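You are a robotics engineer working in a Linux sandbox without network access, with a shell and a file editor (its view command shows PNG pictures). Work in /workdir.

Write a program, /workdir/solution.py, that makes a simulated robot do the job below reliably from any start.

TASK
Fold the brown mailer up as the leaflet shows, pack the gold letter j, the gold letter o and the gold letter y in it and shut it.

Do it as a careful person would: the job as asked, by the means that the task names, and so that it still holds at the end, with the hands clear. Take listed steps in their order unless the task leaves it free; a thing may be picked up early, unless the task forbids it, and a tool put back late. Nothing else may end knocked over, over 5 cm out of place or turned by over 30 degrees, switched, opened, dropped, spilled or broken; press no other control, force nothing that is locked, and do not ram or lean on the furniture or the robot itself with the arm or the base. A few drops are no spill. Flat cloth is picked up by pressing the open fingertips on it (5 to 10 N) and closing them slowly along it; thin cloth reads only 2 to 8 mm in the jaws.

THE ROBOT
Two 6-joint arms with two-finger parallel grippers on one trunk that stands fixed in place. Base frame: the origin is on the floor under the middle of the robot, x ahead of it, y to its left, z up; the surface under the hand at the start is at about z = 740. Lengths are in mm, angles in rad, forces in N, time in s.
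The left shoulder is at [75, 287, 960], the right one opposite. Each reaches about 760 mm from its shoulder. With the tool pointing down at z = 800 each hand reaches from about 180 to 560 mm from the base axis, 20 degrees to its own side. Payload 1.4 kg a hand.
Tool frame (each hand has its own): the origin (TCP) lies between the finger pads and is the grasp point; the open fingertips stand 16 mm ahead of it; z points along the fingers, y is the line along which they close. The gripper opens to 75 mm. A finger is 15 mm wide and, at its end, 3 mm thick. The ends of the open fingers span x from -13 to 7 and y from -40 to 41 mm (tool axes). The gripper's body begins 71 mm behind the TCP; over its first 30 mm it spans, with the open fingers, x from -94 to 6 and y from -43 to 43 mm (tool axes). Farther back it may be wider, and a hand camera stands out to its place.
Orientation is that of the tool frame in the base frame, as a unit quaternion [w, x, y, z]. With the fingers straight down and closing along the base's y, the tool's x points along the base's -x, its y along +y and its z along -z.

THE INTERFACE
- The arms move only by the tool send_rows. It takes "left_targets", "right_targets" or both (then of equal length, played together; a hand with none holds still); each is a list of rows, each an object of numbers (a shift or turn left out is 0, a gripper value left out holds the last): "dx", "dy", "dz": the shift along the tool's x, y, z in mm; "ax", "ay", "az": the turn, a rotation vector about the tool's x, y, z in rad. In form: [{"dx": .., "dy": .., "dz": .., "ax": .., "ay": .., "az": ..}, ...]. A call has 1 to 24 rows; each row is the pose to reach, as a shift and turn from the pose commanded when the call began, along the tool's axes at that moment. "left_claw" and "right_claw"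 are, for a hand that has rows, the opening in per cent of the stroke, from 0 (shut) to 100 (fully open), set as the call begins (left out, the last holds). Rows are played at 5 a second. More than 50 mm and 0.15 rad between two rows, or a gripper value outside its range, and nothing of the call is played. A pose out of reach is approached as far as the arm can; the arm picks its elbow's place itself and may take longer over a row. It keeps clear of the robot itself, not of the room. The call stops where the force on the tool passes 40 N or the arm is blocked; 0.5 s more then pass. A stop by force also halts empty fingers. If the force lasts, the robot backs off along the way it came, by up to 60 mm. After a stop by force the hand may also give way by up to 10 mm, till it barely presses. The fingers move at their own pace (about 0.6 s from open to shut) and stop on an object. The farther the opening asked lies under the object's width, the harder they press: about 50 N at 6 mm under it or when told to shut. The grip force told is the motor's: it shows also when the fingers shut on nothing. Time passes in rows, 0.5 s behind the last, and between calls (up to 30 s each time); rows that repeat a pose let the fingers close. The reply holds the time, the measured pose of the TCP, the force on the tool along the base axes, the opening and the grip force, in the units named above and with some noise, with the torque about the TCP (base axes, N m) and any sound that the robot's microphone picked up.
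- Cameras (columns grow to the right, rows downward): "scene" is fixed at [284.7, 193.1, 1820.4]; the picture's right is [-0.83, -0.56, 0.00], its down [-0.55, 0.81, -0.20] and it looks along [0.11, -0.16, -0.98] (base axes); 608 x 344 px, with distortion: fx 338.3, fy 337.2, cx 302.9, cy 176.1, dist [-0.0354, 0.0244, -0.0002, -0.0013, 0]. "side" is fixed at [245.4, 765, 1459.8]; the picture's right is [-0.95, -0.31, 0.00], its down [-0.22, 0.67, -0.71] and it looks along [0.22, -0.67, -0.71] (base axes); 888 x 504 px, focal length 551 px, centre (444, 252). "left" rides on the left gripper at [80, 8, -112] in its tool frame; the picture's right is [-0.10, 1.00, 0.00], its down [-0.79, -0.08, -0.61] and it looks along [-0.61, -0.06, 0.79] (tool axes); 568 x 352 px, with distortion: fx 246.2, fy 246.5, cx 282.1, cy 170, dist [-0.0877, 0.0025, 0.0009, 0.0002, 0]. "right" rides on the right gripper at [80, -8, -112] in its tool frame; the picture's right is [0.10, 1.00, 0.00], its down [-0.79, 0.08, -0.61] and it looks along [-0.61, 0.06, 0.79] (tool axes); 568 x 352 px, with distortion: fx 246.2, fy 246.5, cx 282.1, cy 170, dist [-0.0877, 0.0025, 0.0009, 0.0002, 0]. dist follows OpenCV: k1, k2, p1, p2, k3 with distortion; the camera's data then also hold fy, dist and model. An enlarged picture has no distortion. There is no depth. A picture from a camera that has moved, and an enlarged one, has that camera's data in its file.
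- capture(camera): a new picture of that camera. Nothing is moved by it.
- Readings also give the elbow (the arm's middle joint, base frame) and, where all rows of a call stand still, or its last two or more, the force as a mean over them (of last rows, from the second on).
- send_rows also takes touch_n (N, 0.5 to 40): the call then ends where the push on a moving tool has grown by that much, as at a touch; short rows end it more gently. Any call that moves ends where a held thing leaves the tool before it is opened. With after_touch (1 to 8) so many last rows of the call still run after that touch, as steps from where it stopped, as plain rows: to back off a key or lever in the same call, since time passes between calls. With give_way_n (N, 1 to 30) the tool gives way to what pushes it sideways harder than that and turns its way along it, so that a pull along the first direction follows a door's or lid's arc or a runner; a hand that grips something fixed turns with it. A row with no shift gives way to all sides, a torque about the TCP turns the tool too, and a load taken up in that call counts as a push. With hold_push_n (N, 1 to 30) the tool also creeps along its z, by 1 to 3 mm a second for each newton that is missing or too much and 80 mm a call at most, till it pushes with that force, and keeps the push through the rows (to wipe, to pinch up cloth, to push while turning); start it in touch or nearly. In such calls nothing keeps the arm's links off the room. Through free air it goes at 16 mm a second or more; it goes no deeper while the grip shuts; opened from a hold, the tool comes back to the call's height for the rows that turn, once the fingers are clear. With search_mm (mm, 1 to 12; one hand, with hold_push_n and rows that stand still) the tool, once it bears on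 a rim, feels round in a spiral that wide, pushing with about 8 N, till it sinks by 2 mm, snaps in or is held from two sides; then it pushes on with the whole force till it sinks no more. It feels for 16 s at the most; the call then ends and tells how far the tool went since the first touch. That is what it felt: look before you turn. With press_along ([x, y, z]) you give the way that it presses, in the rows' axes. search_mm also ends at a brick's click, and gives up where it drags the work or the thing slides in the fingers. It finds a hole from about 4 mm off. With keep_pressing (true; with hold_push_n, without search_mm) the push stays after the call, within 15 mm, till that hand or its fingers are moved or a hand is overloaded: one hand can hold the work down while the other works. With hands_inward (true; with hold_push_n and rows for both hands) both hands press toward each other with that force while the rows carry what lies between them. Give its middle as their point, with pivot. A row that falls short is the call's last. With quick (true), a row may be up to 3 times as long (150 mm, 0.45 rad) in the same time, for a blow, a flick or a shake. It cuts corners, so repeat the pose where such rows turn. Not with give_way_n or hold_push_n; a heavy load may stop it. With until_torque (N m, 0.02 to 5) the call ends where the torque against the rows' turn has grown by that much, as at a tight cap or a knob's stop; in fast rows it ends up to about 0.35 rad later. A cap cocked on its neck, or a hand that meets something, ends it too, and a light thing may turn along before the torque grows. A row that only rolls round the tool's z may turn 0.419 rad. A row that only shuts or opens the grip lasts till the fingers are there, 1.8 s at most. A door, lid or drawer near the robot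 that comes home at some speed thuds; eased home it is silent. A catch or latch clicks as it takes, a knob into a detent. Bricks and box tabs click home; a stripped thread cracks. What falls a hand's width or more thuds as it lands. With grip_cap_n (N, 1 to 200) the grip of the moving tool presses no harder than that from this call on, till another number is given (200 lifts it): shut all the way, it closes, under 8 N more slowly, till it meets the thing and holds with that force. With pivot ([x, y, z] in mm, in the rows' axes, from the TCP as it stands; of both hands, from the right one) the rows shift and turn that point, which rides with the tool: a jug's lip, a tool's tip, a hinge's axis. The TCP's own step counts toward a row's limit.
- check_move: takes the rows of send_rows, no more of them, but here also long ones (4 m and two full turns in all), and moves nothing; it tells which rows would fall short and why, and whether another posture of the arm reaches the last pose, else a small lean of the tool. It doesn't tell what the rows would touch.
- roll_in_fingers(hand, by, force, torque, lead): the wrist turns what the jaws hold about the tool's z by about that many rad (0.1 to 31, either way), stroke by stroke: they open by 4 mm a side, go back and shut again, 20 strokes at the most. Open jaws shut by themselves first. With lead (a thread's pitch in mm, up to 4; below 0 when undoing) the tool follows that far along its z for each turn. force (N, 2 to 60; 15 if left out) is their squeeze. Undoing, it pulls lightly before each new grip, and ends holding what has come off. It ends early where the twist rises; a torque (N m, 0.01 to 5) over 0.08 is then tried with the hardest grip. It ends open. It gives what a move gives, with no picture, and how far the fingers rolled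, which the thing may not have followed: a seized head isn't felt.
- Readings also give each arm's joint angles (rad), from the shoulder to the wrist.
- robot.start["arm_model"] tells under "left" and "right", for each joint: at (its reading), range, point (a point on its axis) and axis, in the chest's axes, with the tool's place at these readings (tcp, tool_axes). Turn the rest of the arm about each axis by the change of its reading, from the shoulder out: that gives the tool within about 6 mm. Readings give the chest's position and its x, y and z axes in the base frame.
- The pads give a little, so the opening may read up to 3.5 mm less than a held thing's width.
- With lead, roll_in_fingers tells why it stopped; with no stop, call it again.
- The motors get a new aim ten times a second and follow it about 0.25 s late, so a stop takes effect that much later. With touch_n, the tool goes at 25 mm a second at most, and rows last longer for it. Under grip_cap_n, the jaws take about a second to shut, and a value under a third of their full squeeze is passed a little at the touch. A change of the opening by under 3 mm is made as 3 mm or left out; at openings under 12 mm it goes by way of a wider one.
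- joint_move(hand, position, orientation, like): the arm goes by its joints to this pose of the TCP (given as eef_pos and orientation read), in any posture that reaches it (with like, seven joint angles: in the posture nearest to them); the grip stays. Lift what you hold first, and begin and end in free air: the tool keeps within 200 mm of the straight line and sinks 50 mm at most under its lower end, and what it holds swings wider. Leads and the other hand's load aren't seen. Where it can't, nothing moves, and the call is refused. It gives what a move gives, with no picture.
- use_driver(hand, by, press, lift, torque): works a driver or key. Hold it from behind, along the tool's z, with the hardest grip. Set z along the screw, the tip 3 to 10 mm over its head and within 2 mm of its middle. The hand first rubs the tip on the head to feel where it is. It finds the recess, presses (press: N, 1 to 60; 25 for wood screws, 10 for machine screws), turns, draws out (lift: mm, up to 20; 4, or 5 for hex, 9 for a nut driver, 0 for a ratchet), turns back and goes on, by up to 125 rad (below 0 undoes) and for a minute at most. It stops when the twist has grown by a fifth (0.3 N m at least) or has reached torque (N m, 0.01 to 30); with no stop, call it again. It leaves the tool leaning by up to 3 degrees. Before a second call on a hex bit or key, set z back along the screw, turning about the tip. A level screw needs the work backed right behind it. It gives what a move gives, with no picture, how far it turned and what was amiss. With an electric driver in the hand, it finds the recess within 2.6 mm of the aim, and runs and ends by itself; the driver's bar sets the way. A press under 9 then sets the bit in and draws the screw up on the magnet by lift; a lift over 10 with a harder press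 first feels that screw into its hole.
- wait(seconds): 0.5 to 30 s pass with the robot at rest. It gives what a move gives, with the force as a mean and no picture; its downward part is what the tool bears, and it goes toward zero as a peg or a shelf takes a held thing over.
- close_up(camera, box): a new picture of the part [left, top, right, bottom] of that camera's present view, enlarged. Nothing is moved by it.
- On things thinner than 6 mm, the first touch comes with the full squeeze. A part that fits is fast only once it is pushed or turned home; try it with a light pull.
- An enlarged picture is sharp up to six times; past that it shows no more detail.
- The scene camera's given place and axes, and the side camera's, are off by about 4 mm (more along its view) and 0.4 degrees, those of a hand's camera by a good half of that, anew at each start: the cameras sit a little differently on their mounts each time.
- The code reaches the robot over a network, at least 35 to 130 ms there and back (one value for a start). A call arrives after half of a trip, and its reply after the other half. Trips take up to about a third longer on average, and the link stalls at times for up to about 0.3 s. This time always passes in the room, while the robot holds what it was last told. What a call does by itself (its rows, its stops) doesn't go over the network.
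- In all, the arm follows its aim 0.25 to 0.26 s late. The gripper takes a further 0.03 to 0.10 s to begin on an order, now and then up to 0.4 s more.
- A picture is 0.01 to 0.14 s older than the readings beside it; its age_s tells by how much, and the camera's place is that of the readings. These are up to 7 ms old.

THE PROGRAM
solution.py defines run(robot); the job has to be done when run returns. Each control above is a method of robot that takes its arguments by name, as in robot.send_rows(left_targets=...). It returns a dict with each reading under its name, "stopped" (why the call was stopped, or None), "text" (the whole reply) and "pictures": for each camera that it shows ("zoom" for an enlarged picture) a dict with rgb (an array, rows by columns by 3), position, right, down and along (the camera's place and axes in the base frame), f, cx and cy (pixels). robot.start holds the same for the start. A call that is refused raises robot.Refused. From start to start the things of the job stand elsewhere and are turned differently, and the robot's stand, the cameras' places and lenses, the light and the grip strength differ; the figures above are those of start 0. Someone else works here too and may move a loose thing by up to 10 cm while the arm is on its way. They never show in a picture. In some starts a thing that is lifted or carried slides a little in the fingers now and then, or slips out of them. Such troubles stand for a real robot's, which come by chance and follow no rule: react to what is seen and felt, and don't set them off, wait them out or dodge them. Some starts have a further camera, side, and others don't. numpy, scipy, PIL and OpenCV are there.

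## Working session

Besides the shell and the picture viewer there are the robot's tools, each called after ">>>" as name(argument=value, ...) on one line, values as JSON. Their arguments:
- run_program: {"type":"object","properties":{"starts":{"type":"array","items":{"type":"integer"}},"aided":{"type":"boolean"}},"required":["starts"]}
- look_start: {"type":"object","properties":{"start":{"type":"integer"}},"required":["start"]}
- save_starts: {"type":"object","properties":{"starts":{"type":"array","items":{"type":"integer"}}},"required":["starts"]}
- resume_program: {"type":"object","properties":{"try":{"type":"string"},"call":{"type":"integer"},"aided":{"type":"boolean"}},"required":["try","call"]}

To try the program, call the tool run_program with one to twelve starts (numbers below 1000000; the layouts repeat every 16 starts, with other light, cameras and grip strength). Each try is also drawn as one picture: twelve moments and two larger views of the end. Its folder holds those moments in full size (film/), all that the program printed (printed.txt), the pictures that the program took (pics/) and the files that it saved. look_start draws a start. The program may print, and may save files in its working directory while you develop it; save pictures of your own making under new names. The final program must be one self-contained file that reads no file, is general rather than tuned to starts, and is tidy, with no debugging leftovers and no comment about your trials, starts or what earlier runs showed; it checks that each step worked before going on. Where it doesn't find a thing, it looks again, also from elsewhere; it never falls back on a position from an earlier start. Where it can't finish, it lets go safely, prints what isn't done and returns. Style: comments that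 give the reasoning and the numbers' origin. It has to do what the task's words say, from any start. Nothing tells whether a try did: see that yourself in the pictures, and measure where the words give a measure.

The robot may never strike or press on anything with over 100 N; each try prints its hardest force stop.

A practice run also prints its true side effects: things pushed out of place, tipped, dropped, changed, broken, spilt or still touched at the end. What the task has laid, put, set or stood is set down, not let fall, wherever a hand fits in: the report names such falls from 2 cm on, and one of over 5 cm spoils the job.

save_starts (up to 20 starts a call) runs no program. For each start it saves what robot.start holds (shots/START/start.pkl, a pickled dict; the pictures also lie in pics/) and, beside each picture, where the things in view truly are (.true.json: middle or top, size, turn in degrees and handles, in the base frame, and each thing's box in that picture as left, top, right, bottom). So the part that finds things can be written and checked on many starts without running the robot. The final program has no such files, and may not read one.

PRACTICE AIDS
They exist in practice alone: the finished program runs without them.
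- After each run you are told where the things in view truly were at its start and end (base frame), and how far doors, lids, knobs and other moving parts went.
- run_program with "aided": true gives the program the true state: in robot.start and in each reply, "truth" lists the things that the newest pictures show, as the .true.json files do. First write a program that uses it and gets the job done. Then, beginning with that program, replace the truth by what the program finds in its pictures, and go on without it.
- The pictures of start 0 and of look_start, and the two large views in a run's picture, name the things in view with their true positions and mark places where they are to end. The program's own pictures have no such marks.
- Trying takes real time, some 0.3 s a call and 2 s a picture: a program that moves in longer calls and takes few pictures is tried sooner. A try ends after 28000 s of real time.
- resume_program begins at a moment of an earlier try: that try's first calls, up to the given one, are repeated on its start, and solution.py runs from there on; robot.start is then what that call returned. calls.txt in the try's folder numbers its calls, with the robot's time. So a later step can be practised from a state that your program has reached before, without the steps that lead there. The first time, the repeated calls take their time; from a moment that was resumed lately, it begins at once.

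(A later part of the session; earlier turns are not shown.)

```bash
cd /workdir/dev; cat k9_job.py xlib.py x21.py
```

```text
from k8_fold import *  # DEV

FIRST_EAR = ("back ear", 1)
EARS = (FIRST_EAR, ("back ear", -1), ("front ear", -1), ("front ear", 1))
SLOTS = (54, 0, -54)       # the letters' places across the floor

# Places on the table where both arms have the reach and the wrist travel for a step.
LEFT_WALL_PLACE, RIGHT_WALL_PLACE, PACKING_PLACE = station(380, 190, 22), station(380, 168, 22), station(378, 145, 0)


def flap(side):
    return ("outer", side), ("rim", side), ("inner", side)


class Job(Folding):
    """Each step does what is still missing of its part, so that it can be repeated after a setback."""

    def __init__(self, robot):
        super().__init__(robot)
        self.ear_place = None
        self.letters, self.packed = {}, {}

    def lying(self, names, least):
        return [name for name in names if self.angles.get(name, 0) < least]

    def stand(self, names, least):
        self.survey(*names)
        return not self.lying(names, least)

    def locate(self):
        """The blank on the table is the measure for everything: the scene camera and both arms are fitted to it."""
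        for arm in (self.right, self.left):
            self.hands.jump(arm, parking_place(arm))
        self.scene_error = np.eye(4)
        fit = self.find_mailer(spread=IN_SCENE, turns=range(-180, 180, 5))
        self.settle(fit)
        self.scene_error = self.box @ inv(fit.box)
        for arm in (self.left, self.right):
            if not any(self.calibrate(arm) for _ in range(3)):
                raise Unfinished(f"the {arm.hand} hand's camera does not make out the blank")

    def carry_by_ear(self, goal):
        for _ in range(3):
            if gap(self.box, goal) > 16:
                grip = self.ear_grip(FIRST_EAR, self.angles.get("back", 0), 15)
                self.park(self.right)
                self.pinch(self.left, grip, up(grip, 70))
                self.slide(self.left, grip, goal)
                self.let_go(self.left)
                self.look()

    def stand_first_ear(self):
        self.hold_down(self.right, [0, -235, CARD])
        self.straddle(FIRST_EAR)
        self.fold_ear(self.left, FIRST_EAR)
        self.lift_off(self.right)

    def stand_ears(self):
        left, right = self.left, self.right
        if self.ear_place is None:      # 15 mm to the left keeps the turning blank off what lies to its right
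            self.ear_place = station(np.clip(self.box[0, 3], 355, 405), max(self.box[1, 3] + 15, 200), 0)
        self.carry_by_ear(self.ear_place)
        ears = self.lying(EARS, 65)
        for name in self.lying([("inner", 1), ("inner", -1)], 5) + self.lying(ears, 35):
            self.straddle(name)
        for arm, spot, banks in ((left, [0, -140, CARD], (22, 10)), (right, [-20, 60, CARD], (40, 25, 10))):
            own, other = [ear for ear in ears[::-1] if ear[1] == arm.side], self.hands.other(arm)
            if own:
                self.hold_down(other, spot, banks)
                for ear in own:
                    self.fold_ear(arm, ear)
                self.lift_off(other)
                self.park(other)

    def crease_flaps(self):
        self.carry_by_ear(self.ear_place)
        for arm, peak in ((self.left, 92), (self.right, 52)):
            other = self.hands.other(arm)
            if self.angles.get(("outer", arm.side), 0) < 0.3 * (peak - 25):
                if ("outer", arm.side) in self.angles:      # the finger missed the flap's end before
                    self.straddle(("inner", arm.side))
                self.park(arm)
                self.hold_down(other, [-10, -20 * arm.side, CARD], (25, 12))
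                self.raise_flap(arm, peak)
                self.lift_off(other)

    def flaps_creased(self):
        self.survey(("outer", 1), ("outer", -1))
        return self.angles["outer", 1] > 20 and self.angles["outer", -1] > 8

    def build_left_wall(self):
        self.carry_by_ear(LEFT_WALL_PLACE)
        self.prop_walls()
        self.roll_in(self.left)
        self.lift_off(self.right, 70)
        self.go(self.right, shifted(self.where(self.right), [0, -120, 60]), 150)

    def build_right_wall(self):
        self.hold_wall(RIGHT_WALL_PLACE)
        self.roll_in(self.right)
        self.park(self.right)
        self.look()
        self.slide(self.left, self.where(self.left), PACKING_PLACE)
        self.leave_wall(self.left)

    def wall_stands(self, side):
        """Seated tabs click; and a flap that is not held springs open, which shows from above."""
        self.locked -= set(flap(side))
        self.survey(*(("front", "back") if side == 1 else ()), *flap(side))
        if not self.seated[side] or self.angles["outer", side] < 75:
            return False
        self.locked |= {"front", "back", *EARS, *flap(side)}
        self.angles.update(dict.fromkeys(self.locked, 90))
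        return True

    def plan_packing(self, name, slots):
        """Best first: (cost, slot, arm, frame of the grip, its width, lean, tool when set down, letter's pose then)."""
        letter = self.letters[name]
        others = [other.points() for other in self.letters.values() if other is not letter]
        packed = [other.points() for other in self.packed.values()]
        plans = []
        for arm in (self.right, self.left):
            choices = pick_choices(arm, letter, self.box, others)
            choices = [c for c in choices if c[2] < 25][:3] + [c for c in choices if c[2] >= 25][:4]
            for slot, (cost, *grip) in itertools.product(slots, choices):
                price, *placing = place_choice(arm, letter, *grip, self.box, slot, packed)
                plans.append((cost + price, slot, arm, *grip, *placing))
            if any(plan[0] < 10 for plan in plans):
                break
        return sorted((plan for plan in plans if plan[0] < np.inf), key=lambda plan: plan[0])

    def pack_letters(self):
        if gap(self.box, PACKING_PLACE) > 30:
            self.hold_wall(PACKING_PLACE)
            self.leave_wall(self.left)
            self.look()
        names = [name for name in LETTERS if name not in self.packed]
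        self.letters = self.find_letters(names)
        names = [name for name in LETTERS if name in self.letters]
        for name in names:
            self.packed.pop(name, None)
        slots = sorted(SLOTS, key=lambda v: -min([abs(v - p.place[1, 3]) for p in self.packed.values()], default=0))[:len(names)]
        costs = {(name, plan[1]): plan[0] for name in names for plan in self.plan_packing(name, slots)[::-1]}
        slots = min(itertools.permutations(slots), key=lambda order: sum(costs.get(key, 50) for key in zip(names, order)))
        for name, slot in zip(names, slots):
            plans = self.plan_packing(name, [slot])
            if not plans:
                raise Setback(f"no hand can take the letter {name}")
            self.note("plan %s %.1f slot %d w%d lean %d" % (name, plans[0][0], slot, plans[0][4], plans[0][5]), arm=plans[0][2])  # DEV
            self.pack(self.letters[name], *plans[0][2:])

    def pack(self, letter, arm, frame, width, lean, down, lying):
        def check_grip():
            if arm.width < 3:
                raise Setback(f"the letter {letter.name} is not in the fingers")

        self.park(self.hands.other(arm))
        self.travel(arm, inv(self.box) @ backed_off(pad_at(letter.place @ frame, lean), 95), min(width + 22, 75))
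        seen = self.see_letter(arm, letter)
        if seen.score < 0.6 or gap(seen.place, letter.place, 40) > 28:
            raise Setback(f"the letter {letter.name} has been moved")
        grip = pad_at(seen.place @ frame, lean)
        self.reach(arm, [inv(self.box) @ backed_off(grip, distance) for distance in (70, 30, 0)])
        self.go(arm, self.where(arm), jaws=0, grip_cap_n=12, rest=6)      # the letters are soft
        self.note("grip " + letter.name)  # DEV
        check_grip()
        load = letter.points(inv(pad_at(frame, lean))) * 1.25
        try:
            self.go(arm, inv(self.box) @ up(grip, 30))
            check_grip()
            for _ in range(3):
                self.travel(arm, up(down, 100), load=load, speed=170)
                check_grip()
                if self.look() < 10:
                    break
            self.reach(arm, [up(down, height) for height in (90, 20, -1)])
        except Setback:
            if arm.width > 3:      # back to where it lay, so that letting go does not drop it
                self.travel(arm, inv(self.box) @ up(grip, 30), load=load, speed=120)
                self.go(arm, inv(self.box) @ grip, 60)
            raise
        self.note("down " + letter.name)  # DEV
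        check_grip()
        self.go(arm, inv(self.box) @ arm.aim, jaws=width + 10, grip_cap_n=200, rest=1)
        self.go(arm, [backed_off(self.where(arm), 20), up(down, 100)], 120)
        self.packed[letter.name] = Letter(letter.name, letter.line, lying)
        del self.letters[letter.name]

    def letters_packed(self):
        """A letter that was set down inside, but is not made out there, must at least not be seen outside."""
        self.survey()
        inside = self.look_inside()
        for name, letter in inside.items():
            self.packed[name] = Letter(name, letter.line, inv(self.box) @ letter.place)
        if len(inside) < len(LETTERS):
            for name in self.find_letters([]):
                self.packed.pop(name, None)
        return len(self.packed) == len(LETTERS)

    def fold_wings(self):
        for arm in (self.right, self.left):
            other = self.hands.other(arm)
            if self.lying([("wing", arm.side)], 68):
                self.hold_lid(other)
                self.fold_wing(arm)
                self.park(arm)
                self.release_lid(other)
                self.park(other)

    def fold_tuck(self):
        self.hold_lid(self.right)
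        self.crease_tuck(self.right)

    def close_lid(self):
        self.shut_lid(self.left)

    def lid_shut(self):
        self.survey("lid", "tuck")
        self.angles["lid"] = self.lid_angle()
        return self.angles["lid"] > 86 and self.angles["tuck"] > 70

    def steps(self):
        """What is to be done, in the leaflet's order, how, and the check that it has been."""
        return [
            ("standing the first ear up", self.stand_first_ear, lambda: self.stand([FIRST_EAR], 65)),
            ("standing the other ears up", self.stand_ears, lambda: self.stand(EARS, 65)),
            ("creasing the side flaps", self.crease_flaps, self.flaps_creased),
            ("raising front and back and locking the left wall", self.build_left_wall, lambda: self.wall_stands(1)),
            ("locking the right wall", self.build_right_wall, lambda: self.wall_stands(-1)),
            ("packing the letters", self.pack_letters, self.letters_packed),
            ("folding the lid's wings in", self.fold_wings, lambda: self.stand([("wing", 1), ("wing", -1)], 68)),
            ("folding the tuck flap", self.fold_tuck, lambda: self.stand(["tuck"], 25)),
            ("shutting the lid", self.close_lid, self.lid_shut),
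        ]

    def attempt(self, what, action, check):
        for _ in range(4):
            for part in (action, check):
                try:
                    if part():
                        return
                except Setback as setback:
                    print(f"Setback in {what}: {setback}.")
                    self.retreat()
        raise Unfinished(f"{what} did not work in four attempts")


def run(robot):
    job = Job(robot)
    steps = job.steps()
    try:
        job.locate()
        while steps:
            job.attempt(*steps[0])
            steps.pop(0)
    except (Unfinished, Setback, robot.Refused) as trouble:
        with contextlib.suppress(Setback, robot.Refused):
            job.retreat()
        print(f"Stopped: {trouble}.  Not done: {'; '.join(step[0] for step in steps)}.")
    else:
        print("The mailer is folded up, holds the three letters and is shut.")
from k9_job import *  # DEV
import pickle, time, os, sys, traceback
np.set_printoptions(precision=1,suppress=True,linewidth=200)
NAME={'front wall':'front','back wall':'back','lid':'lid','tuck flap':'tuck','front ear':'front ear','back ear':'back ear','outer wall':'outer','wall top':'rim','inner wall':'inner','lid wing':'wing'}
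CODE={'front':'F','back':'B','lid':'Lid','tuck':'Tk','front ear':'fe','back ear':'be','outer':'o','rim':'t','inner':'i','wing':'w'}
def code(n): return CODE[n] if isinstance(n,str) else ('L' if n[1]>0 else 'R')+CODE[n[0]]
def tang(truth):
    A={}
    for t in truth or []:
        if 'now' in t:
            n=t['name'].replace('brown mailer ','')
            A[(NAME[n.split(' ',1)[1]],1 if n[0]=='l' else -1) if n.startswith(('left ','right ')) else NAME[n]]=t['now']
    return A
def tbox(truth):
    for t in truth or []:
        if t['name']=='brown mailer': return station(*t['centre'][:2],t['yaw']+90),t['tilt']
    return None,None
def tletters(truth): return {t['name'][-1]:pose(np.array(t['centre'])-[0,0,8],rz(t['yaw']*DEG)) for t in truth or [] if 'gold letter' in t['name']}
def diff(a,b): return untwist(inv(a)@b)[[0,1,5]]*[1,1,57.3]
def xyh(b): return np.r_[b[:2,3],heading_of(b)].round()
def extra(r):
    known=('time_s','left_eef','left_ori','left_wrist','left_ft','left_wid','left_grasp','left_joint a','left_elbow','right_eef','right_ori','right_wrist','right_ft','right_wid','right_grasp','right_joint a','right_elbow','chest','left joints allow','right joints allow','left_mean','right_mean')
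    return ' | '.join(l for l in r['text'].split('\n') if l and not l.startswith(known))
KEEP=('box','angles','locked','seated','scene_error','ear_place','G','calls')
class DevJob(Job):
    def __init__(W,robot,saved=None):
        W.calls=0; W.last='left'; W.dry=getattr(robot,'dry',0) is True; W.truth=None; W.G=None; W.stage=''; W.quiet=('grip','hold','scooped','free','pinch'); W.out=open('log.txt','w',buffering=1); W.time=0
        start=saved['start'] if saved else robot.start
        class Count:
            def __getattr__(s,n):
                if n=='start': return start
                f=getattr(robot,n)
                if not callable(f) or n=='Refused': return f
                def g(**k):
                    W.calls+=1; r=f(**k); W.time=r.get('time_s',W.time)
                    for h in('left','right'):
                        if h+'_targets' in k: W.last=h
                    if 'heard' in r or r['stopped'] or 'out of reach' in r['text'] or 'leant' in r['text']: W.log(' *',extra(r)[:200])
                    if r.get('truth'): W.truth=r['truth']
                    return r
                return g
        super().__init__(Count()); W.note=W.devnote; W.hands.reply=robot.start
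        if saved:
            W.__dict__.update(saved['job']); W.packed={n:Letter(*a) for n,a in saved['packed'].items()}
            for a in(W.left,W.right): a.__dict__.update(saved['arms'][a.hand])
        if W.dry: robot.work=W
        if W.dry and os.environ.get('CARD'): W.bearing=lambda arm,tool,*a,**k: tool
    def log(W,*a): print(W.calls,*a,file=W.out)
    def keep(W,name):
        pickle.dump(dict(start={k:v for k,v in W.robot.start.items()},job={k:getattr(W,k) for k in KEEP},packed={n:(l.name,l.line,l.place) for n,l in W.packed.items()},
            arms={a.hand:{**a.__dict__,'sightings':[]} for a in(W.left,W.right)}),open('%s_%d.pkl'%(name,W.calls),'wb'))
        W.log('== kept',name,'t=%.0f'%W.time,W.tstate(W.truth))
    def tstate(W,truth,names=None):
        b,tilt=tbox(truth); A=tang(truth)
        return ('box%s t%.0f '%(xyh(b if W.G is None else W.G@b),tilt) if b is not None and (names is None or 'box' in names) else '')+' '.join('%s=%.0f'%(code(n),a) for n,a in A.items() if (abs(a)>3 if names is None else n in names))
    def devnote(W,tag,*names,arm=None,fit=None,found=None,**k):
        if tag=='travel':
            if k['room']<0 or k['tried']>25: W.log(' travel tight',{a:round(float(b)) for a,b in k.items()}); W.dry and print(W.stage,'travel tight',k,file=sys.stderr)
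        elif tag=='look':
            b=tbox(W.truth)[0]
            if b is not None and W.G is None: W.G=W.box@inv(b); W.log('frame',diff(b,W.box))
            e=diff(W.G@b,W.box) if b is not None else np.zeros(3); m=diff(k['before'],W.box)
            if np.abs(e).max()>2 or np.abs(m).max()>3 or fit.share<.85: W.log(' look moved',m,'err',e,'share %.2f'%fit.share,fit.points)
        elif tag=='survey':
            A=tang(W.truth); W.log('survey',xyh(W.box),' '.join('%s=%.0f/%.0f'%(code(n),W.angles[n],A.get(n,np.nan)) for n in names))
        elif tag=='sighting': W.log('sighting',arm.hand,'%.2f'%fit.share,fit.points,untwist(inv(W.box)@fit.box)*[1,1,1,57,57,57])
        elif found is not None:
            T=tletters(W.truth); G=np.eye(4) if W.G is None else W.G
            W.log(tag,' '.join('%s %.2f %s e%s'%(n,l.score,xyh(inv(W.box)@l.place) if tag=='inside' else xyh(l.place),(xyh(l.place)-xyh(G@T[l.name])) if l.name in T else '?') for n,l in found.items()),
                  {n:apply(inv(W.box)@G,p[:3,3]).round().tolist() for n,p in T.items()} if tag=='inside' else '')
        elif tag not in W.quiet:
            a=arm or getattr(W.hands,W.last)
            W.log(tag,a.hand[0],apply(W.where(a),[0,0,16]).round(),'F',(W.box[:3,:3].T@a.force).round(),'w',a.width,W.tstate(W.hands.reply.get('truth'),names))
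    def record(W,photo,kind):
        if W.dry: return photo
        p=dict(photo.picture); p['rgb']=cv2.imencode('.png',p['rgb'])[1]
        pickle.dump(dict(kind=kind,call=W.calls,stage=W.stage,pic=p,camera=photo.camera,clear=cv2.imencode('.png',photo.clear)[1],truth=W.truth,G=W.G,box=W.box,angles=dict(W.angles),locked=set(W.locked)),open('shot%03d.pkl'%W.calls,'wb'))
        return photo
    def scene_photo(W,points=None): return W.record(super().scene_photo(points),'scene' if points is None else 'zoom')
    def hand_photo(W,arm): return W.record(super().hand_photo(arm),arm.hand)
    def retreat(W):
        W.log('!! retreat',repr(sys.exc_info()[1]),[f.name for f in traceback.extract_tb(sys.exc_info()[2])][1:5],W.tstate(W.truth)); super().retreat()
class DryJob(DevJob):
    def look(W): return 0
    def survey(W,*n): W.park(W.right,W.left)
    def locate(W):
        import lay; W.box=tbox(lay.things(int(os.environ.get('START',10))).values())[0]
        for a in(W.right,W.left): W.hands.jump(a,parking_place(a))
        for a in(W.left,W.right):
            V=W.calibration_views(a); print(a.hand,len(V),np.ptp([inverse(a.side,t)[0] for t in V],axis=0).round(1))
            for t in V: W.travel(a,inv(W.box)@t)
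            W.park(a)
    def find_letters(W,names):
        import lay; W.park(W.left,W.right); return {n:Letter(n,LETTERS[n],p) for n,p in tletters(lay.things(int(os.environ.get('START',10))).values()).items() if n in names}
    def see_letter(W,arm,l): l.score=1; return l
    def lid_angle(W): super().lid_angle(); return 90
    def look_inside(W): super().look_inside(); return {}
    def hand_photo(W,arm):
        p=W.robot.start['pictures'][arm.hand]; ph=Photo(p,arm.tool@arm.mount); h=hand_points(arm.width); ph.hide(apply(arm.tool,h[h[:,2]>-80])); return ph
def dev_run(robot,path=None,first=0,last=9,cls=DevJob):
    W=(DryJob if getattr(robot,'dry',0) is True else cls)(robot,path and pickle.load(open(path,'rb')))
    try:
        if not path: W.locate(); W.keep('cal')
        for what,action,check in W.steps()[first:last]:
            W.stage=action.__name__; W.attempt(what,action,check); W.keep(W.stage)
    except (Unfinished,Setback,robot.Refused) as e:
        with contextlib.suppress(Setback,robot.Refused): W.retreat()
        print('STOPPED',W.calls,W.stage,repr(e)); W.log('STOPPED',repr(e))
    else: print('DONE',W.calls,W.time); W.log('DONE')
    return W
from xlib import *  # DEV
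def run(robot):
    dev_run(robot)
```

```bash
cd /workdir/dev; cat k7_look.py k3_vision.py
```

```text
from k6_work import *  # DEV

BOARD = TABLE + 9      # top of the board that the letters lie on


class Looking(Moving):
    """Keeps track of the mailer with the scene camera, and uses the hands' cameras from nearby."""

    def __init__(self, robot):
        super().__init__(robot)
        self.scene_error = np.eye(4)       # from the scene camera's stated pose to its fitted one
        self.locked = set()                # panels that the tabs hold at right angles

    def scene_photo(self, points=None):
        """The whole scene, or the part with these points enlarged."""
        if points is None:
            picture = self.robot.capture(camera="scene")["pictures"]["scene"]
        else:
            whole = self.robot.start["pictures"]["scene"]
            at, size = Photo(whole, self.scene_error @ camera_pose(whole)).pixels(points), np.array(whole["rgb"].shape[1::-1])
            box = np.r_[np.clip(at.min(0) - 14, 0, size - 28), np.clip(at.max(0) + 14, 28, size)]
            picture = self.robot.close_up(camera="scene", box=box.tolist())["pictures"]["zoom"]
        photo = Photo(picture, self.scene_error @ camera_pose(picture))
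        for arm in (self.left, self.right):
            for part in arm_parts(arm.side, arm.read, arm.tool, arm.width):
                photo.hide(part)
        return photo

    def hand_photo(self, arm):
        self.hands.take(self.robot.wait(seconds=0.5))      # pictures are up to 0.14 s older than their pose
        picture = self.robot.capture(camera=arm.hand)["pictures"][arm.hand]
        photo, hand = Photo(picture, arm.camera(picture)), hand_points(arm.width)
        photo.hide(apply(arm.tool, hand[hand[:, 2] > -80]))
        return photo

    def overviews(self):
        """Photos of the table with the arms parked: the scene camera's, and if need be each hand's from above."""
        self.park(self.left, self.right)
        yield self.scene_photo()
        for arm in (self.right, self.left):
            self.travel(arm, inv(self.box) @ pose([300, 200 * arm.side, 1070], attitude(0, 5)), jaws=75)
            photo = self.hand_photo(arm)
            self.park(arm)
            yield photo

    def fit_mailer(self, box, names=(), spread=ON_TABLE):
        """Fit to a close-up of the place box.  The named panels may be at any angle."""
        angles = dict(self.angles)
        states = (angles, {**angles, **dict.fromkeys(names, 0)})
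        photo = self.scene_photo(np.concatenate([faces[0] for state in states for faces in edge_points(box, state)]))

        def fit(box):
            play = dict.fromkeys(("lid", "tuck", ("wing", 1), ("wing", -1)), 3) if angles.get("back", 0) > 45 else {}
            return Fit(photo, box, angles, spread, {**play, **{name: 1.2 if name in self.locked else 6 for name in angles}})

        if names:
            box = fit(box).box
            for name in names + names[:-1]:
                angles[name] = panel_angle(photo, box, angles, name, range(0, 105, 4))
        return fit(box)

    def find_mailer(self, names=(), spread=ON_TABLE, turns=range(-44, 45, 4)):
        for photo in self.overviews():
            fit = self.fit_mailer(search_mailer(photo, self.box, self.angles, 300, turns), names, spread)
            if fit.share > 0.7:
                return fit
        raise Unfinished("the mailer cannot be made out")

    def settle(self, fit):
        """Take the fitted place as the mailer's.  Gives how far that is from where it was thought to be."""
        before, self.box = self.box, station(*fit.box[:2, 3], heading_of(fit.box))
        self.note("look", fit=fit, before=before)  # DEV
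        return gap(before, self.box)

    def look(self):
        """Follow the mailer with the hands where they are; a good fit meets over nine tenths of the rim."""
        fit = self.fit_mailer(self.box)
        if fit.share < 0.75:
            elsewhere = search_mailer(self.scene_photo(), self.box, self.angles, 130, range(-44, 45, 4))
            fit = max(fit, self.fit_mailer(elsewhere), key=lambda fit: fit.share)
        if fit.share < 0.55:
            raise Setback("the mailer does not look as it should")
        return self.settle(fit)

    def survey(self, *names):
        """With the arms out of the way, measure the angles of the named panels."""
        self.park(self.right, self.left)
        fit = self.fit_mailer(self.box, names)
        if fit.share < 0.75:
            fit = self.find_mailer(names)
        self.settle(fit)
        self.angles.update({name: fit.angles[name] for name in names})
        self.note("survey", *names)  # DEV

    def approach(self, arm, tool, jaws=None):
        """To a pose near the mailer, which may have been shifted meanwhile."""
        self.travel(arm, tool, jaws)
        shift = self.look()
        if shift > 30:
            raise Setback("the mailer has been moved")
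        if shift > 4:
            self.go(arm, tool)

    def calibration_views(self, arm):
        """Seven poses that show much of the blank from 265 mm, and differ as widely as can be in the joints."""
        photo = self.hand_photo(arm)
        edges = np.concatenate([faces[1] for faces in edge_points(self.box, {})])
        views = []
        for heading, lean, bank, u, v in itertools.product((-70, -45, -20, 5, 25), (-15, 0, 15, 30), (-15, 0, 15),
                                                           (0, 50), (-50, 30, 110, 190)):
            axes = attitude(heading * arm.side, lean, bank * arm.side)
            eye = apply(self.box, [u, v * arm.side, 0]) - 265 * axes @ [-0.35, 0, 0.94]
            tool = pose(eye - axes @ arm.mount[:3, 3], axes)
            if tool[2, 3] > TABLE + 85 and arm.margin(tool) > 0.15:
                photo.camera = tool @ arm.mount
                views.append((sample(photo.clear, photo.pixels(edges)).sum(), inverse(arm.side, tool)[0], tool))
        views = sorted(views, key=lambda view: -view[0])[:max(len(views) // 2, 12)]
        chosen = views[:1]
        while 0 < len(chosen) < 7:
            chosen.append(max(views, key=lambda view: min(np.linalg.norm(view[1] - other[1]) for other in chosen)))
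        return [view[2] for view in chosen]

    def calibrate(self, arm):
        """Fit the arm's errors to its camera's views of the flat blank.  Gives whether that worked."""
        arm.sightings = []
        for tool in self.calibration_views(arm):
            self.travel(arm, inv(self.box) @ tool)
            photo = self.hand_photo(arm)
            fit = max((Fit(photo, guess, {}, IN_HAND, reaches=(25, 15, 8, 4, 3))
                       for guess in (self.box, search_mailer(photo, self.box, {}, 60, range(-12, 13, 3)))),
                      key=lambda fit: fit.share)
            self.note("sighting", fit=fit, arm=arm)  # DEV
            if fit.share > 0.87 and fit.points > 60:
                arm.add_sighting(photo, self.box, fit)
        before = self.box
        self.survey()
        return len(arm.sightings) >= 5 and gap(before, self.box) < 3

    def find_letters(self, names):
        """The letters outside the mailer; looks from elsewhere till all of names are among them."""
        grid = level_grid(np.array([450, -50, BOARD + 12]), 480, 3)
        in_box = (np.abs(apply(inv(self.box), grid)[..., :2]) < [WALL_U + 5, SIDE_V + 5]).all(2)
        on_table = ~in_box & (np.abs(grid[..., 0] - 450) < 330)
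        for by_hand, photo in enumerate(self.overviews()):
            gold = (sample(photo.gold, photo.pixels(grid)) > 0.5) & on_table
            _, labels, stats, _ = cv2.connectedComponentsWithStats(cv2.dilate(gold.astype(np.uint8), np.ones((3, 3))))
            areas = stats[:, cv2.CC_STAT_AREA] * 9      # a letter with its margin covers 1500 to 3000 square mm
            spots = [np.r_[grid[labels == k].mean(0)[:2], BOARD] for k in np.argsort(np.abs(areas - 2200))[:5]
                     if 700 < areas[k] < 9000]
            found = read_letters([(photo if by_hand else self.scene_photo(level_grid(spot, 45, 45).reshape(-1, 3)), spot)
                                  for spot in spots], 40, 0.7)
            self.note("letters", found=found)  # DEV
            if all(name in found for name in names):
                break
        return found

    def see_letter(self, arm, letter):
        """Its place by the hand's camera, which leaves out most of the arm's errors.  It lies on the board,
        unless its size is clearly that of a letter on the table."""
        photo = self.hand_photo(arm)
        on_board, on_table = (search_letter(photo, Letter(letter.name, letter.line, up(letter.place, z - letter.place[2, 3])), 24, 24)
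                              for z in (BOARD, TABLE))
        self.note("seen", found={"b": on_board, "t": on_table}, arm=arm)  # DEV
        return on_table if on_table.score > on_board.score + 0.03 else on_board

    def look_inside(self):
        """The letters on the mailer's floor, seen from over the left wall."""
        self.park(self.right)
        self.approach(self.left, pose([-12, -10, 178], attitude(-90, -10)), jaws=75)
        photo = self.hand_photo(self.left)
        found = read_letters([(photo, apply(self.box, [0, v, CARD])) for v in (-50, 0, 50)], 36, 0.55)
        self.note("inside", found=found)  # DEV
        self.park(self.left)
        return found

    def lid_angle(self):
        """From above a lid that stands ajar looks shut; from low beside the mailer it shows against the table."""
        self.travel(self.left, pose([-10, 190, 112], attitude(-90, 32)), jaws=75)
        photo = self.hand_photo(self.left)
        self.park(self.left)
        angle = panel_angle(photo, self.box, self.angles, "lid", range(40, 93, 2))
        fit = Fit(photo, self.box, {**self.angles, "lid": angle}, np.r_[[2] * 3, [0.005] * 3], {"lid": 6})
        self.note("lid angle %.0f %.0f %.2f %d" % (angle, fit.angles["lid"], fit.share, fit.points), "lid", "tuck")  # DEV
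        return fit.angles["lid"]
from k2_model import *  # DEV

# --------------------------------------------------------------------------
# Pictures.  Colours are told by the logarithm of red over blue, which shadows
# do not change: 0 on the grey table, about 0.45 on card, over 1 on gold.
# --------------------------------------------------------------------------


def camera_pose(picture):
    left, _, right = np.linalg.svd(np.array([picture["right"], picture["down"], picture["along"]], float).T)
    return pose(picture["position"], left @ right)


def sample(layer, at, outside=0.0):
    return map_coordinates(layer, np.moveaxis(at, -1, 0)[::-1], order=1, cval=outside, output=float)


class Photo:
    def __init__(self, picture, camera):
        self.picture, self.camera = picture, camera
        red, green, blue = np.moveaxis(picture["rgb"].astype(np.float32) + 8, 2, 0)
        hue, leaf = np.log(red / blue), np.log(green / np.sqrt(red * blue))
        # The cameras' colour casts are smaller than the card's hue, so the table can be told and made grey.
        table = (green > 60) & (np.abs(hue - 0.05) < 0.25) & (np.abs(leaf) < 0.15)
        cast = np.median(hue[table]) if table.sum() > 500 else 0.05
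        self.brown, self.grey = red - blue * np.exp(cast), (red + green + blue) / 3
        hue, leaf = cv2.blur(hue - cast, (2, 2)), cv2.blur(leaf, (2, 2))
        self.card = np.clip((hue - 0.12) / 0.16, 0, 1)
        self.gold = np.clip((hue - 0.7) / 0.25, 0, 1) * np.clip((leaf - 0.1) / 0.1, 0, 1)
        self.clear = np.ones(red.shape, np.uint8)      # 0 where the robot is in the way

    def pixels(self, points):
        seen, lens = apply(inv(self.camera), points), self.picture
        x, y = np.moveaxis(seen[..., :2] / np.maximum(seen[..., 2:], 10), -1, 0)
        if lens.get("dist") is not None:
            k1, k2, p1, p2, k3 = lens["dist"]
            r2 = np.minimum(x * x + y * y, 2.8)        # the lens model folds back far outside the picture
            k = 1 + k1 * r2 + k2 * r2 ** 2 + k3 * r2 ** 3
            x, y = x * k + 2 * p1 * x * y + p2 * (r2 + 2 * x * x), y * k + p1 * (r2 + 2 * y * y) + 2 * p2 * x * y
        return np.stack([lens["cx"] + lens["f"] * x, lens["cy"] + lens.get("fy", lens["f"]) * y], -1)

    def hide(self, points):
        cv2.fillConvexPoly(self.clear, cv2.convexHull(self.pixels(points).astype(np.int32)), 0)

    def shape(self, box, angles):
        """The mailer's silhouette."""
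        mask = np.zeros_like(self.clear)
        for faces in edge_points(box, angles):
            for face in self.pixels(faces):
                cv2.fillPoly(mask, [np.round(face * 8).astype(np.int32)], 1, shift=3)
        return mask

    def evidence(self):
        """Above zero where there is card, below where there is none, zero where that cannot be seen."""
        return (2 * self.card - 1) * self.clear


def level_grid(centre, half, step):
    """Points of a level square; columns run along x, rows along y."""
    ticks = np.arange(-round(half / step), round(half / step) + 1) * step
    return centre + np.stack(np.broadcast_arrays(ticks[None], ticks[:, None], 0), -1)


def search_mailer(photo, box, angles, radius, turns):
    """The place within radius of box, turned by one of turns (degrees), where the silhouette best covers card.
    Both are laid out on the table's plane in cells of 4 mm."""
    seen = sample(photo.evidence(), photo.pixels(level_grid(box[:3, 3], 400 + radius, 4))).astype(np.float32)
    eye, best = photo.camera[:3, 3], (-np.inf, box)
    for turn in turns:
        trial = box @ pose(matrix=rz(turn * DEG))
        shape = np.zeros((201, 201), np.float32)
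        for faces in edge_points(trial, angles):
            cast = eye + (faces[1] - eye) * (eye[2] - TABLE) / (eye[2] - faces[1][:, 2:])
            cv2.fillPoly(shape, [np.round((cast - trial[:3, 3])[:, :2] / 4 + 100).astype(np.int32)], 1)
        # Card in a border of 20 mm counts against a place, or any brown furniture would fit.
        scores = cv2.matchTemplate(seen, 2 * shape - cv2.dilate(shape, np.ones((11, 11))), cv2.TM_CCORR)
        _, score, _, cell = cv2.minMaxLoc(scores)
        if score > best[0]:
            best = score, shifted(trial, [*(np.array(cell) - len(scores) // 2) * 4, 0])
    return best[1]


def rim_of(photo, box, angles):
    """The edge points that lie on the silhouette in plain view: face, number, pixel and outward direction."""
    points, directions = np.concatenate(edge_points(box, angles), 1), edge_directions(box, angles)
    at = photo.pixels(points)
    along = photo.pixels(points[0] + directions) - at[0]
    length = np.linalg.norm(along, axis=1)
    numbers = np.tile(np.flatnonzero(length > 0.35 * length[length > 0].mean()), 2)      # not seen end on
    across = along[numbers][:, ::-1] * [1, -1] / length[numbers, None] * np.repeat([1, -1], len(numbers) // 2)[:, None]
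    faces = ((at[:, numbers] * across).sum(2)).argmax(0)
    at, shape = at[faces, numbers], photo.shape(box, angles)
    keep = np.all([sample(shape, at + k * across) < 0.3 for k in (2, 4.5, 7)]
                  + [sample(photo.clear, at + k * across) > 0.9 for k in (-6, 6)], 0)
    return faces[keep], numbers[keep], at[keep], across[keep]


def find_edges(photo, at, across, reach):
    """Seek the step from card to table within reach pixels across each rim point.  Gives its offset, or nan.
    The wider the search, the broader a band of card it asks for, to pass over other things' brown edges."""
    band = max(8, reach)       # in half pixels
    steps = np.arange(-2 * reach - band, 2 * reach + band + 1) / 2
    lines = at[:, None] + across[:, None] * steps[:, None]
    brown, grey, clear = (np.mean([sample(layer, lines + k * across[:, None, ::-1] * [1, -1]) for k in (-1, 0, 1)], 0)
                          for layer in (photo.brown, photo.grey, photo.clear))
    hue = np.where(clear > 0.9, np.clip(brown / (grey + 1), 0, 0.45), np.nan)
    windows = np.lib.stride_tricks.sliding_window_view(hue, 2 * band + 1, axis=1)
    drop = np.nan_to_num(windows[..., 1:band - 2].mean(2) - windows[..., band + 3:-1].mean(2))
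    best = np.argmax(drop - 0.002 * np.abs(steps[band:-band]), 1)
    rows, near = np.arange(len(at))[:, None], best[:, None] + band + np.arange(-8, 9)
    weight = np.maximum(-np.diff(brown[rows, near]), 0) ** 2 + 1e-9
    offset = (weight * (steps[near[:, 1:]] - 0.25)).sum(1) / weight.sum(1)
    return np.where(drop[rows[:, 0], best] > 0.18, offset, np.nan)


ON_TABLE = np.array([40, 40, 0.1, 1e-4, 1e-4, 0.3])      # how far the mailer's pose may be off: mm and rad
IN_SCENE = np.array([40, 40, 6, 0.007, 0.007, 0.3])      # with the stated errors of the scene camera
IN_HAND = np.array([50, 50, 50, 0.3, 0.3, 0.3])


class Fit:
    """The mailer's pose and crease angles that fit a photo's edges.  Of so many rim points, a share is met."""

    def __init__(self, photo, box, angles, spread, play=None, reaches=(14, 7, 4, 3)):
        play = play or {}      # by how many degrees some panels may be off their angles
        scale = np.r_[spread, list(play.values())]

        def state(x):
            moved = x * scale
            return box @ twist(moved[:6]), {**angles, **{n: angles.get(n, 0) + a for n, a in zip(play, moved[6:])}}

        x = np.zeros(len(scale))
        for reach in reaches:
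            faces, numbers, at, across = rim_of(photo, *state(x))
            offset = find_edges(photo, at, across, reach)
            good = np.isfinite(offset)
            found = (at * across).sum(1) + offset

            def misfit(x):
                points = np.concatenate(edge_points(*state(x)), 1)[faces[good], numbers[good]]
                off = ((photo.pixels(points) * across[good]).sum(1) - found[good]) / max(reach / 6, 0.6)
                return np.r_[np.sign(off) * np.sqrt(np.log1p(off ** 2)), x]      # stray edges count little

            fit = least_squares(misfit, x, max_nfev=8, ftol=1e-3, x_scale="jac")
            x = fit.x
        self.box, self.angles = state(x)
        self.points = len(at)
        self.share = (np.abs(fit.fun[:-len(x)]) < 1.4).sum() / max(self.points, 30)
        self.information = (fit.jac.T @ fit.jac / np.outer(scale, scale))[:6, :6]


def panel_angle(photo, box, angles, name, trials):
    """The one of trials at which the panel explains most card; where nothing tells, the nearest to angles."""
    evidence = photo.evidence()
    return max(trials, key=lambda angle: (evidence * photo.shape(box, {**angles, name: angle})).sum()
               - 0.5 * abs(angle - angles.get(name, 0)))
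```

```bash
cd /workdir; ls runs | tail -15; for s in 96 97; do echo "=== $s"; grep -v sighting runs/049_start$s/log.txt | cut -c1-190 | awk '/kept crease_flaps/{p=1} p' | head -70; done
```

```text
047_start9
048_start1
048_start14
049_start100
049_start101
049_start102
049_start103
049_start104
049_start105
049_start106
049_start107
049_start96
049_start97
049_start98
049_start99
=== 96
212 == kept crease_flaps t=439 box[367. 194.   1.] t0 Li=21 Lfe=90 Lo=45 Lbe=89
227 wall 0+48 lean 4 l [-85.  95.  54.] F [-1. -0.  1.] w 2.4 box[381. 188.  21.] t1 Lfe=90 F=46
236 wall 19+48 lean 12 l [-62.  95.  53.] F [-0. -0.  1.] w 2.4 box[382. 188.  21.] t1 Lfe=90 F=67
245 wall 31+46 lean 14 l [-50.  94.  50.] F [-2.  1.  2.] w 2.4 box[384. 189.  21.] t1 Lfe=90 F=76
249 front held r [-22. -68.  76.] F [-0. -1.  5.] w 65.5 box[385. 189.  20.] t0 Rfe=89 F=77
252 front up r [-17. -72.  52.] F [-2. -0.  3.] w 65.8 box[423. 214.  29.] t0 Rfe=91 F=32
257  look moved [47.2  8.9  8.8] err [-0.  -0.7 -0.1] share 0.62 190
257 !! retreat Setback('the mailer has been moved') ['build_left_wall', 'prop_walls', 'raise_wall', 'pinch'] box[423. 214.  29.] t0 Rfe=91 Lbe=90 F=32 Lo=42 Ro=14 Li=20 Ri=20
265 survey [423. 214.  29.] F=35/nan B=-0/nan Lo=41/42 Lt=3/1 Li=20/20
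273  look moved [6.4 0.2 1.2] err [ 0.3 -0.6 -0.1] share 0.97 248
279 wall 34+46 lean 16 l [-46.  95.  48.] F [-1. -0.  1.] w 2.4 box[388. 194.  23.] t1 Lfe=90 F=79
282 front held r [-20. -66.  76.] F [-0. -0.  6.] w 65.8 box[388. 194.  23.] t0 Rfe=90 F=80
285 front up r [-18. -70.  52.] F [-2. -1.  3.] w 66.0 box[424. 221.  32.] t0 Rfe=92 F=33
290  look moved [47.4  9.2  8.8] err [ 0.7 -1.6 -0.4] share 0.62 192
290 !! retreat Setback('the mailer has been moved') ['build_left_wall', 'prop_walls', 'raise_wall', 'pinch'] box[424. 221.  32.] t0 Rfe=92 Lbe=90 F=33 Lo=41 Ro=13 Li=20 Ri=20
298 survey [425. 221.  32.] F=36/nan B=-0/nan Lo=40/41 Lt=3/1 Li=20/20
306  look moved [8.1 0.5 1. ] err [-0.2 -0.5 -0.3] share 0.97 244
312 wall 36+47 lean 18 l [-43.  95.  47.] F [-2. -0.  1.] w 2.4 box[387. 194.  23.] t0 Lfe=90 F=83
315 front held r [-16. -67.  75.] F [-2. -0.  6.] w 66.0 box[387. 194.  23.] t0 Rfe=91 F=83
318 front up r [ -8. -66.  73.] F [-2. -1.  8.] w 66.0 box[387. 194.  23.] t0 Rfe=89 F=90
324 wall 0+72 lean -19 l [62. 97. 56.] F [1. 1. 2.] w 2.4 box[386. 194.  24.] t0 Lbe=91 B=69
333 wall 27+65 lean -9 l [41. 94. 47.] F [ 0. -1.  2.] w 2.4 box[387. 195.  23.] t0 Lbe=91 B=90
334 both held r [ -7. -66.  65.] F [-2. -2. 13.] w 66.0 box[387. 195.  23.] t0 Rfe=87 Rbe=90 B=90
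335 both held r [ -7. -65.  65.] F [-0. -1. 15.] w 66.0 box[387. 195.  23.] t0 Rfe=87 Rbe=90 B=90
339 helper off l [ 43. 206. 157.] F [0. 0. 1.] w 30.5 box[387. 195.  23.] t0 F=86 B=90 Lid=-0
342  look moved [-2.4  0.9 -1.4] err [-3.2  0.2 -1.1] share 0.98 169
344 up l [-22. 118.  93.] F [-1.  1. -0.] w 34.3 box[387. 195.  23.] t0 Lt=3 Li=23 Lo=85
345 roll l [-23. 105.  91.] F [0. 3. 2.] w 34.3 Lt=7 Li=29 Lo=90
346 roll l [-23. 101.  88.] F [1. 3. 2.] w 34.3 Lt=14 Li=41 Lo=90
347 roll l [-23.  97.  83.] F [0. 2. 6.] w 34.6 Lt=27 Li=45 Lo=90
348 roll l [-23.  95.  74.] F [ 2. -1.  4.] w 34.6 Lt=56 Lo=90 Li=45
349 roll l [-23.  98.  66.] F [ 1. -1.  5.] w 34.6 Lt=86 Lo=89 Li=40
350 fold l [-25.  92.  60.] F [ 1. -0.  3.] w 27.8 Lt=97 Lo=89 Li=39
351 fold l [-27.  90.  54.] F [-0. -1.  4.] w 27.8 Lt=98 Lo=89 Li=46
352 fold l [-23.  83.  45.] F [-1.  1.  2.] w 34.8 Li=44 Lt=98 Lo=89
353 fold l [-20.  81.  26.] F [-1.  1.  3.] w 37.9 Li=55 Lo=89 Lt=98
354 shut l [-18.  88.  20.] F [-1.  2.  7.] w 24.0 box[386. 195.  23.] t0 Li=77 Lo=90 Lt=88
357  * heard: click, click
357 rolled l [-20.  94.  27.] F [-5. 13. 18.] w 11.8 box[387. 195.  23.] t2 Lo=90 Li=98 Lt=82
366  look moved [ 0.3 -0.5  2. ] err [-2.9 -0.2 -0.2] share 0.99 279
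366 survey [385. 194.  24.] F=90/nan B=87/nan Lo=90/90 Lt=81/82 Li=88/98
366 == kept build_left_wall t=712 box[387. 195.  24.] t0 Lt=82 Lfe=90 Lo=90 Li=98 Lbe=90
369  look moved [-0.   0.8  0.2] err [-2.9  0.6  0.1] share 0.96 168
371 wall held l [-19.  95.  22.] F [-2.  0.  2.] w 8.6 box[388. 195.  24.] t0 
372  look moved [ 0.9 -1.3  0.4] err [-2.9 -0.4  0.4] share 0.97 185
375  look moved [4.3 4.9 0.2] err [-2.   1.  -0.1] share 0.89 162
377 up r [ -20. -117.   98.] F [2. 0. 0.] w 33.8 box[384. 174.  22.] t0 Ri=31 Rt=6 Ro=81
378 roll r [-22. -99.  96.] F [ 0. -1.  1.] w 33.8 Ri=31 Rt=6 Ro=90
379 roll r [-23. -93.  90.] F [ 1. -2.  3.] w 33.8 Rt=12 Ri=42 Ro=90
380 roll r [-23. -89.  82.] F [ 2. -1.  5.] w 34.1 Rt=15 Ri=55 Ro=90
381 roll r [-23. -92.  69.] F [ 1. -0.  3.] w 34.1 Rt=13 Ri=92 Ro=88
382 roll r [-23. -99.  59.] F [2. 0. 4.] w 34.1 Rt=12 Ri=120 Ro=86
383 fold r [-27. -92.  53.] F [1. 1. 3.] w 28.3 Rt=10 Ri=129 Ro=88
384 fold r [-30. -91.  43.] F [-0. -1.  1.] w 25.4 Ri=141 Rt=9 Ro=90
385 fold r [-27. -86.  44.] F [-1. -0.  1.] w 34.8 Ri=134 Rt=7 Ro=89
386 fold r [-23. -82.  31.] F [-2. -1.  2.] w 37.9 Ri=139 Ro=90 Rt=8
387 shut r [-20. -93.  29.] F [-4. -2.  4.] w 18.0 box[383. 174.  22.] t0 Ri=131 Ro=90 Rt=36
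390 rolled r [-15. -88.  28.] F [-5. -8. 10.] w 9.8 box[387. 182.  24.] t1 Ri=118 Ro=90 Rt=62
391  * right hand out of reach, approached as far as the arm can: row 3 (row 3: the arm would meet the other arm; short by 8.0 mm and 0.017 rad)
395 rolled r [-23. -88.   6.] F [ -6. -12.  14.] w 11.0 box[389. 184.  24.] t2 Ro=90 Ri=119 Rt=61
398  * stopped in row 3 (right hand): the held thing left the tool; the commanded pose is now the measured one
401 rolled r [-20. -88.  17.] F [-4. -7.  7.] w 9.4 box[390. 184.  24.] t2 Ro=90 Ri=118 Rt=62
406 rolled r [-20. -88.  19.] F [-5. -7.  8.] w 9.4 box[391. 184.  24.] t2 Ro=90 Ri=117 Rt=63
411 rolled r [-19. -88.  22.] F [-6. -8.  8.] w 9.6 box[392. 185.  24.] t2 Ro=90 Ri=117 Rt=63
416 rolled r [-18. -88.  23.] F [-5. -8.  9.] w 9.6 box[392. 185.  24.] t2 Ro=90 Ri=116 Rt=63
421 rolled r [-18. -88.  23.] F [ -9. -10.  10.] w 9.6 box[393. 186.  25.] t2 Ro=90 Ri=116 Rt=63
422 !! retreat Setback('the tabs did not click') ['build_right_wall', 'roll_in', 'seat_tabs'] box[394. 186.  25.] t2 Rfe=90 Lfe=90 Lo=90 Li=100 Ro=90 Ri=118 Lt=81 Rt=62 Lbe=90 Rbe=90 F=88
433  * right hand out of reach, approached as far as the arm can: row 13 (row 13: joint 4 at its end (1 is at the shoulder); short by 30.0 mm and 0.07 rad)
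433 !! retreat Setback("a pose was out of the right arm's reach") ['<lambda>', 'wall_stands', 'survey', 'find_mailer'] box[ 396. -133.    9.] t93 Rfe=87 Ro=52 F=87 Rt=35 Ri=77 Rbe=88 Lfe=90 
435  * right hand out of reach, approached as far as the arm can: row 1 (row 1: joint 4 at its end (1 is at the shoulder); short by 14.0 mm and 0.0 rad)
=== 97
194 == kept crease_flaps t=402 box[413. 272.   1.] t0 Li=20 Lfe=90 Lo=45 Lbe=89
203  look moved [ 3.7  2.6 -0.2] err [ 0.5 -1.4 -0.2] share 0.94 211
209 wall 0+51 lean 7 l [-81.  96.  56.] F [0. 1. 1.] w 2.3 box[384. 196.  21.] t2 Lfe=90 F=48
218 wall 21+50 lean 16 l [-56.  96.  53.] F [-0.  0.  1.] w 2.3 box[385. 196.  21.] t2 Lfe=90 F=69
227 wall 34+46 lean 16 l [-46.  96.  50.] F [-1.  0.  2.] w 2.3 box[385. 195.  21.] t2 Lfe=90 F=78
231 front held r [-18. -67.  79.] F [-2. -0.  5.] w 66.2 box[385. 195.  21.] t1 Rfe=87 F=79
234 front up r [-19. -63.  76.] F [-1.  0.  8.] w 66.5 box[395. 201.  24.] t0 Rfe=98 F=66
237  look moved [11.8  0.6  2.5] err [-0.7 -2.4 -0.1] share 0.96 125
241 wall 0+72 lean -19 l [61. 97. 56.] F [1. 1. 1.] w 2.3 box[397. 202.  25.] t1 Lbe=90 B=69
249  look moved [4.7 0.5 0.6] err [ 0.3 -0.3  0.4] share 0.68 180
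253 wall 27+65 lean -9 l [42. 94. 49.] F [ 1. -0.  4.] w 2.3 box[403. 203.  24.] t0 Lbe=90 B=91
254 both held r [-38. -58.  63.] F [-4. -0. 13.] w 66.9 box[403. 203.  24.] t0 Rfe=111 F=62 Rbe=84 B=91
255 both held r [-55. -57.  53.] F [ 3.  1. 13.] w 66.9 box[404. 203.  24.] t0 Rfe=115 F=47 Rbe=84 B=91
259 helper off l [ 42. 207. 162.] F [-2. -0.  1.] w 30.4 box[414. 201.  20.] t0 F=44 Lfe=90 B=38
264 !! retreat Setback('the mailer does not look as it should') ['build_left_wall', 'roll_in', 'roll_flap', 'approach'] box[415. 200.  19.] t0 Rfe=134 F=44 Ro=12 Li=20 Lfe=90 Rbe=84 Ri=20 B=
272  look moved [13.8 -6.7 -4.3] err [ 0.5 -0.7  0.2] share 0.96 399
272 survey [415. 201.  20.] F=38/nan B=38/nan Lo=44/42 Lt=1/1 Li=17/20
280  look moved [ 9.9 -1.8  0.8] err [ 0.4 -0.  -0.2] share 0.93 222
286 wall 38+48 lean 21 l [-40.  95.  51.] F [-2.  1.  3.] w 2.3 box[390. 192.  23.] t4 Lfe=90 F=82 Lid=-0
289 front held r [ -7. -65.  86.] F [1. 0. 7.] w 65.8 box[390. 192.  22.] t4 Rfe=90 F=82
292 front up r [-12. -64.  79.] F [-3. -0.  9.] w 66.0 box[400. 193.  28.] t0 Rfe=97 F=60
295  look moved [10.7 -2.8  5. ] err [ 0.1 -0.7 -0.2] share 0.98 162
299 wall 38+54 lean 1 l [42. 93. 48.] F [-1.  1.  5.] w 2.3 box[403. 194.  27.] t0 Lbe=91 B=92
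300 both held r [-15. -54.  69.] F [-4.  1. 13.] w 66.0 box[403. 194.  27.] t0 Rfe=102 Rbe=84 F=70 B=92
301 both held r [-46. -51.  60.] F [-4.  1. 13.] w 66.5 box[403. 194.  27.] t0 Rfe=107 F=48 Rbe=84 B=92
305 helper off l [ 38. 207. 159.] F [ 1. -1.  1.] w 30.4 box[423. 196.  32.] t10 F=17 Lfe=90 Lbe=90
310 !! retreat Setback('the mailer does not look as it should') ['build_left_wall', 'roll_in', 'roll_flap', 'approach'] box[423. 196.  32.] t9 Rfe=124 F=16 Li=20 Lfe=90 Rbe=84 B=44 Ri=19 Lo=
315  travel tight {'room': -11, 'a': -3, 'b': 241, 'tried': 6}
321  * right hand out of reach, approached as far as the arm can: row 10 (row 10: joint 4 at its end (1 is at the shoulder); short by 24.0 mm and 0.052 rad)
321 !! retreat Setback("a pose was out of the right arm's reach") ['<lambda>', 'wall_stands', 'survey', 'find_mailer'] box[ 339. -236.   82.] t63 Rfe=66 F=10 Ro=-13 Rbe=84 Ri=19 Lfe=89 B=41 
323  * right hand out of reach, approached as far as the arm can: row 1 (row 1: joint 4 at its end (1 is at the shoulder); short by 14.0 mm and 0.0 rad)
325  travel tight {'room': -7, 'a': 221, 'b': -2, 'tried': 22}
329 !! retreat Setback('the mailer does not look as it should') ['build_left_wall', 'carry_by_ear', 'pinch', 'approach'] box[ 268. -482.   13.] t55 Rfe=88 F=7 Ro=-4 Lfe=89 Rbe=84 Ri=19 B=42 
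336  * right hand out of reach, approached as far as the arm can: row 10 (row 10: joint 4 at its end (1 is at the shoulder); short by 12.0 mm and 0.017 rad)
337 !! retreat Refused('it found no way there; nothing moved') ['attempt', '<lambda>', 'wall_stands', 'survey'] box[ 354. -222.   71.] t64 Rfe=66 F=9 Ro=-9 Rbe=84 Ri=19 Lfe=89 B=42 Lo=51 Lbe
340 STOPPED Refused('it found no way there; nothing moved')
```

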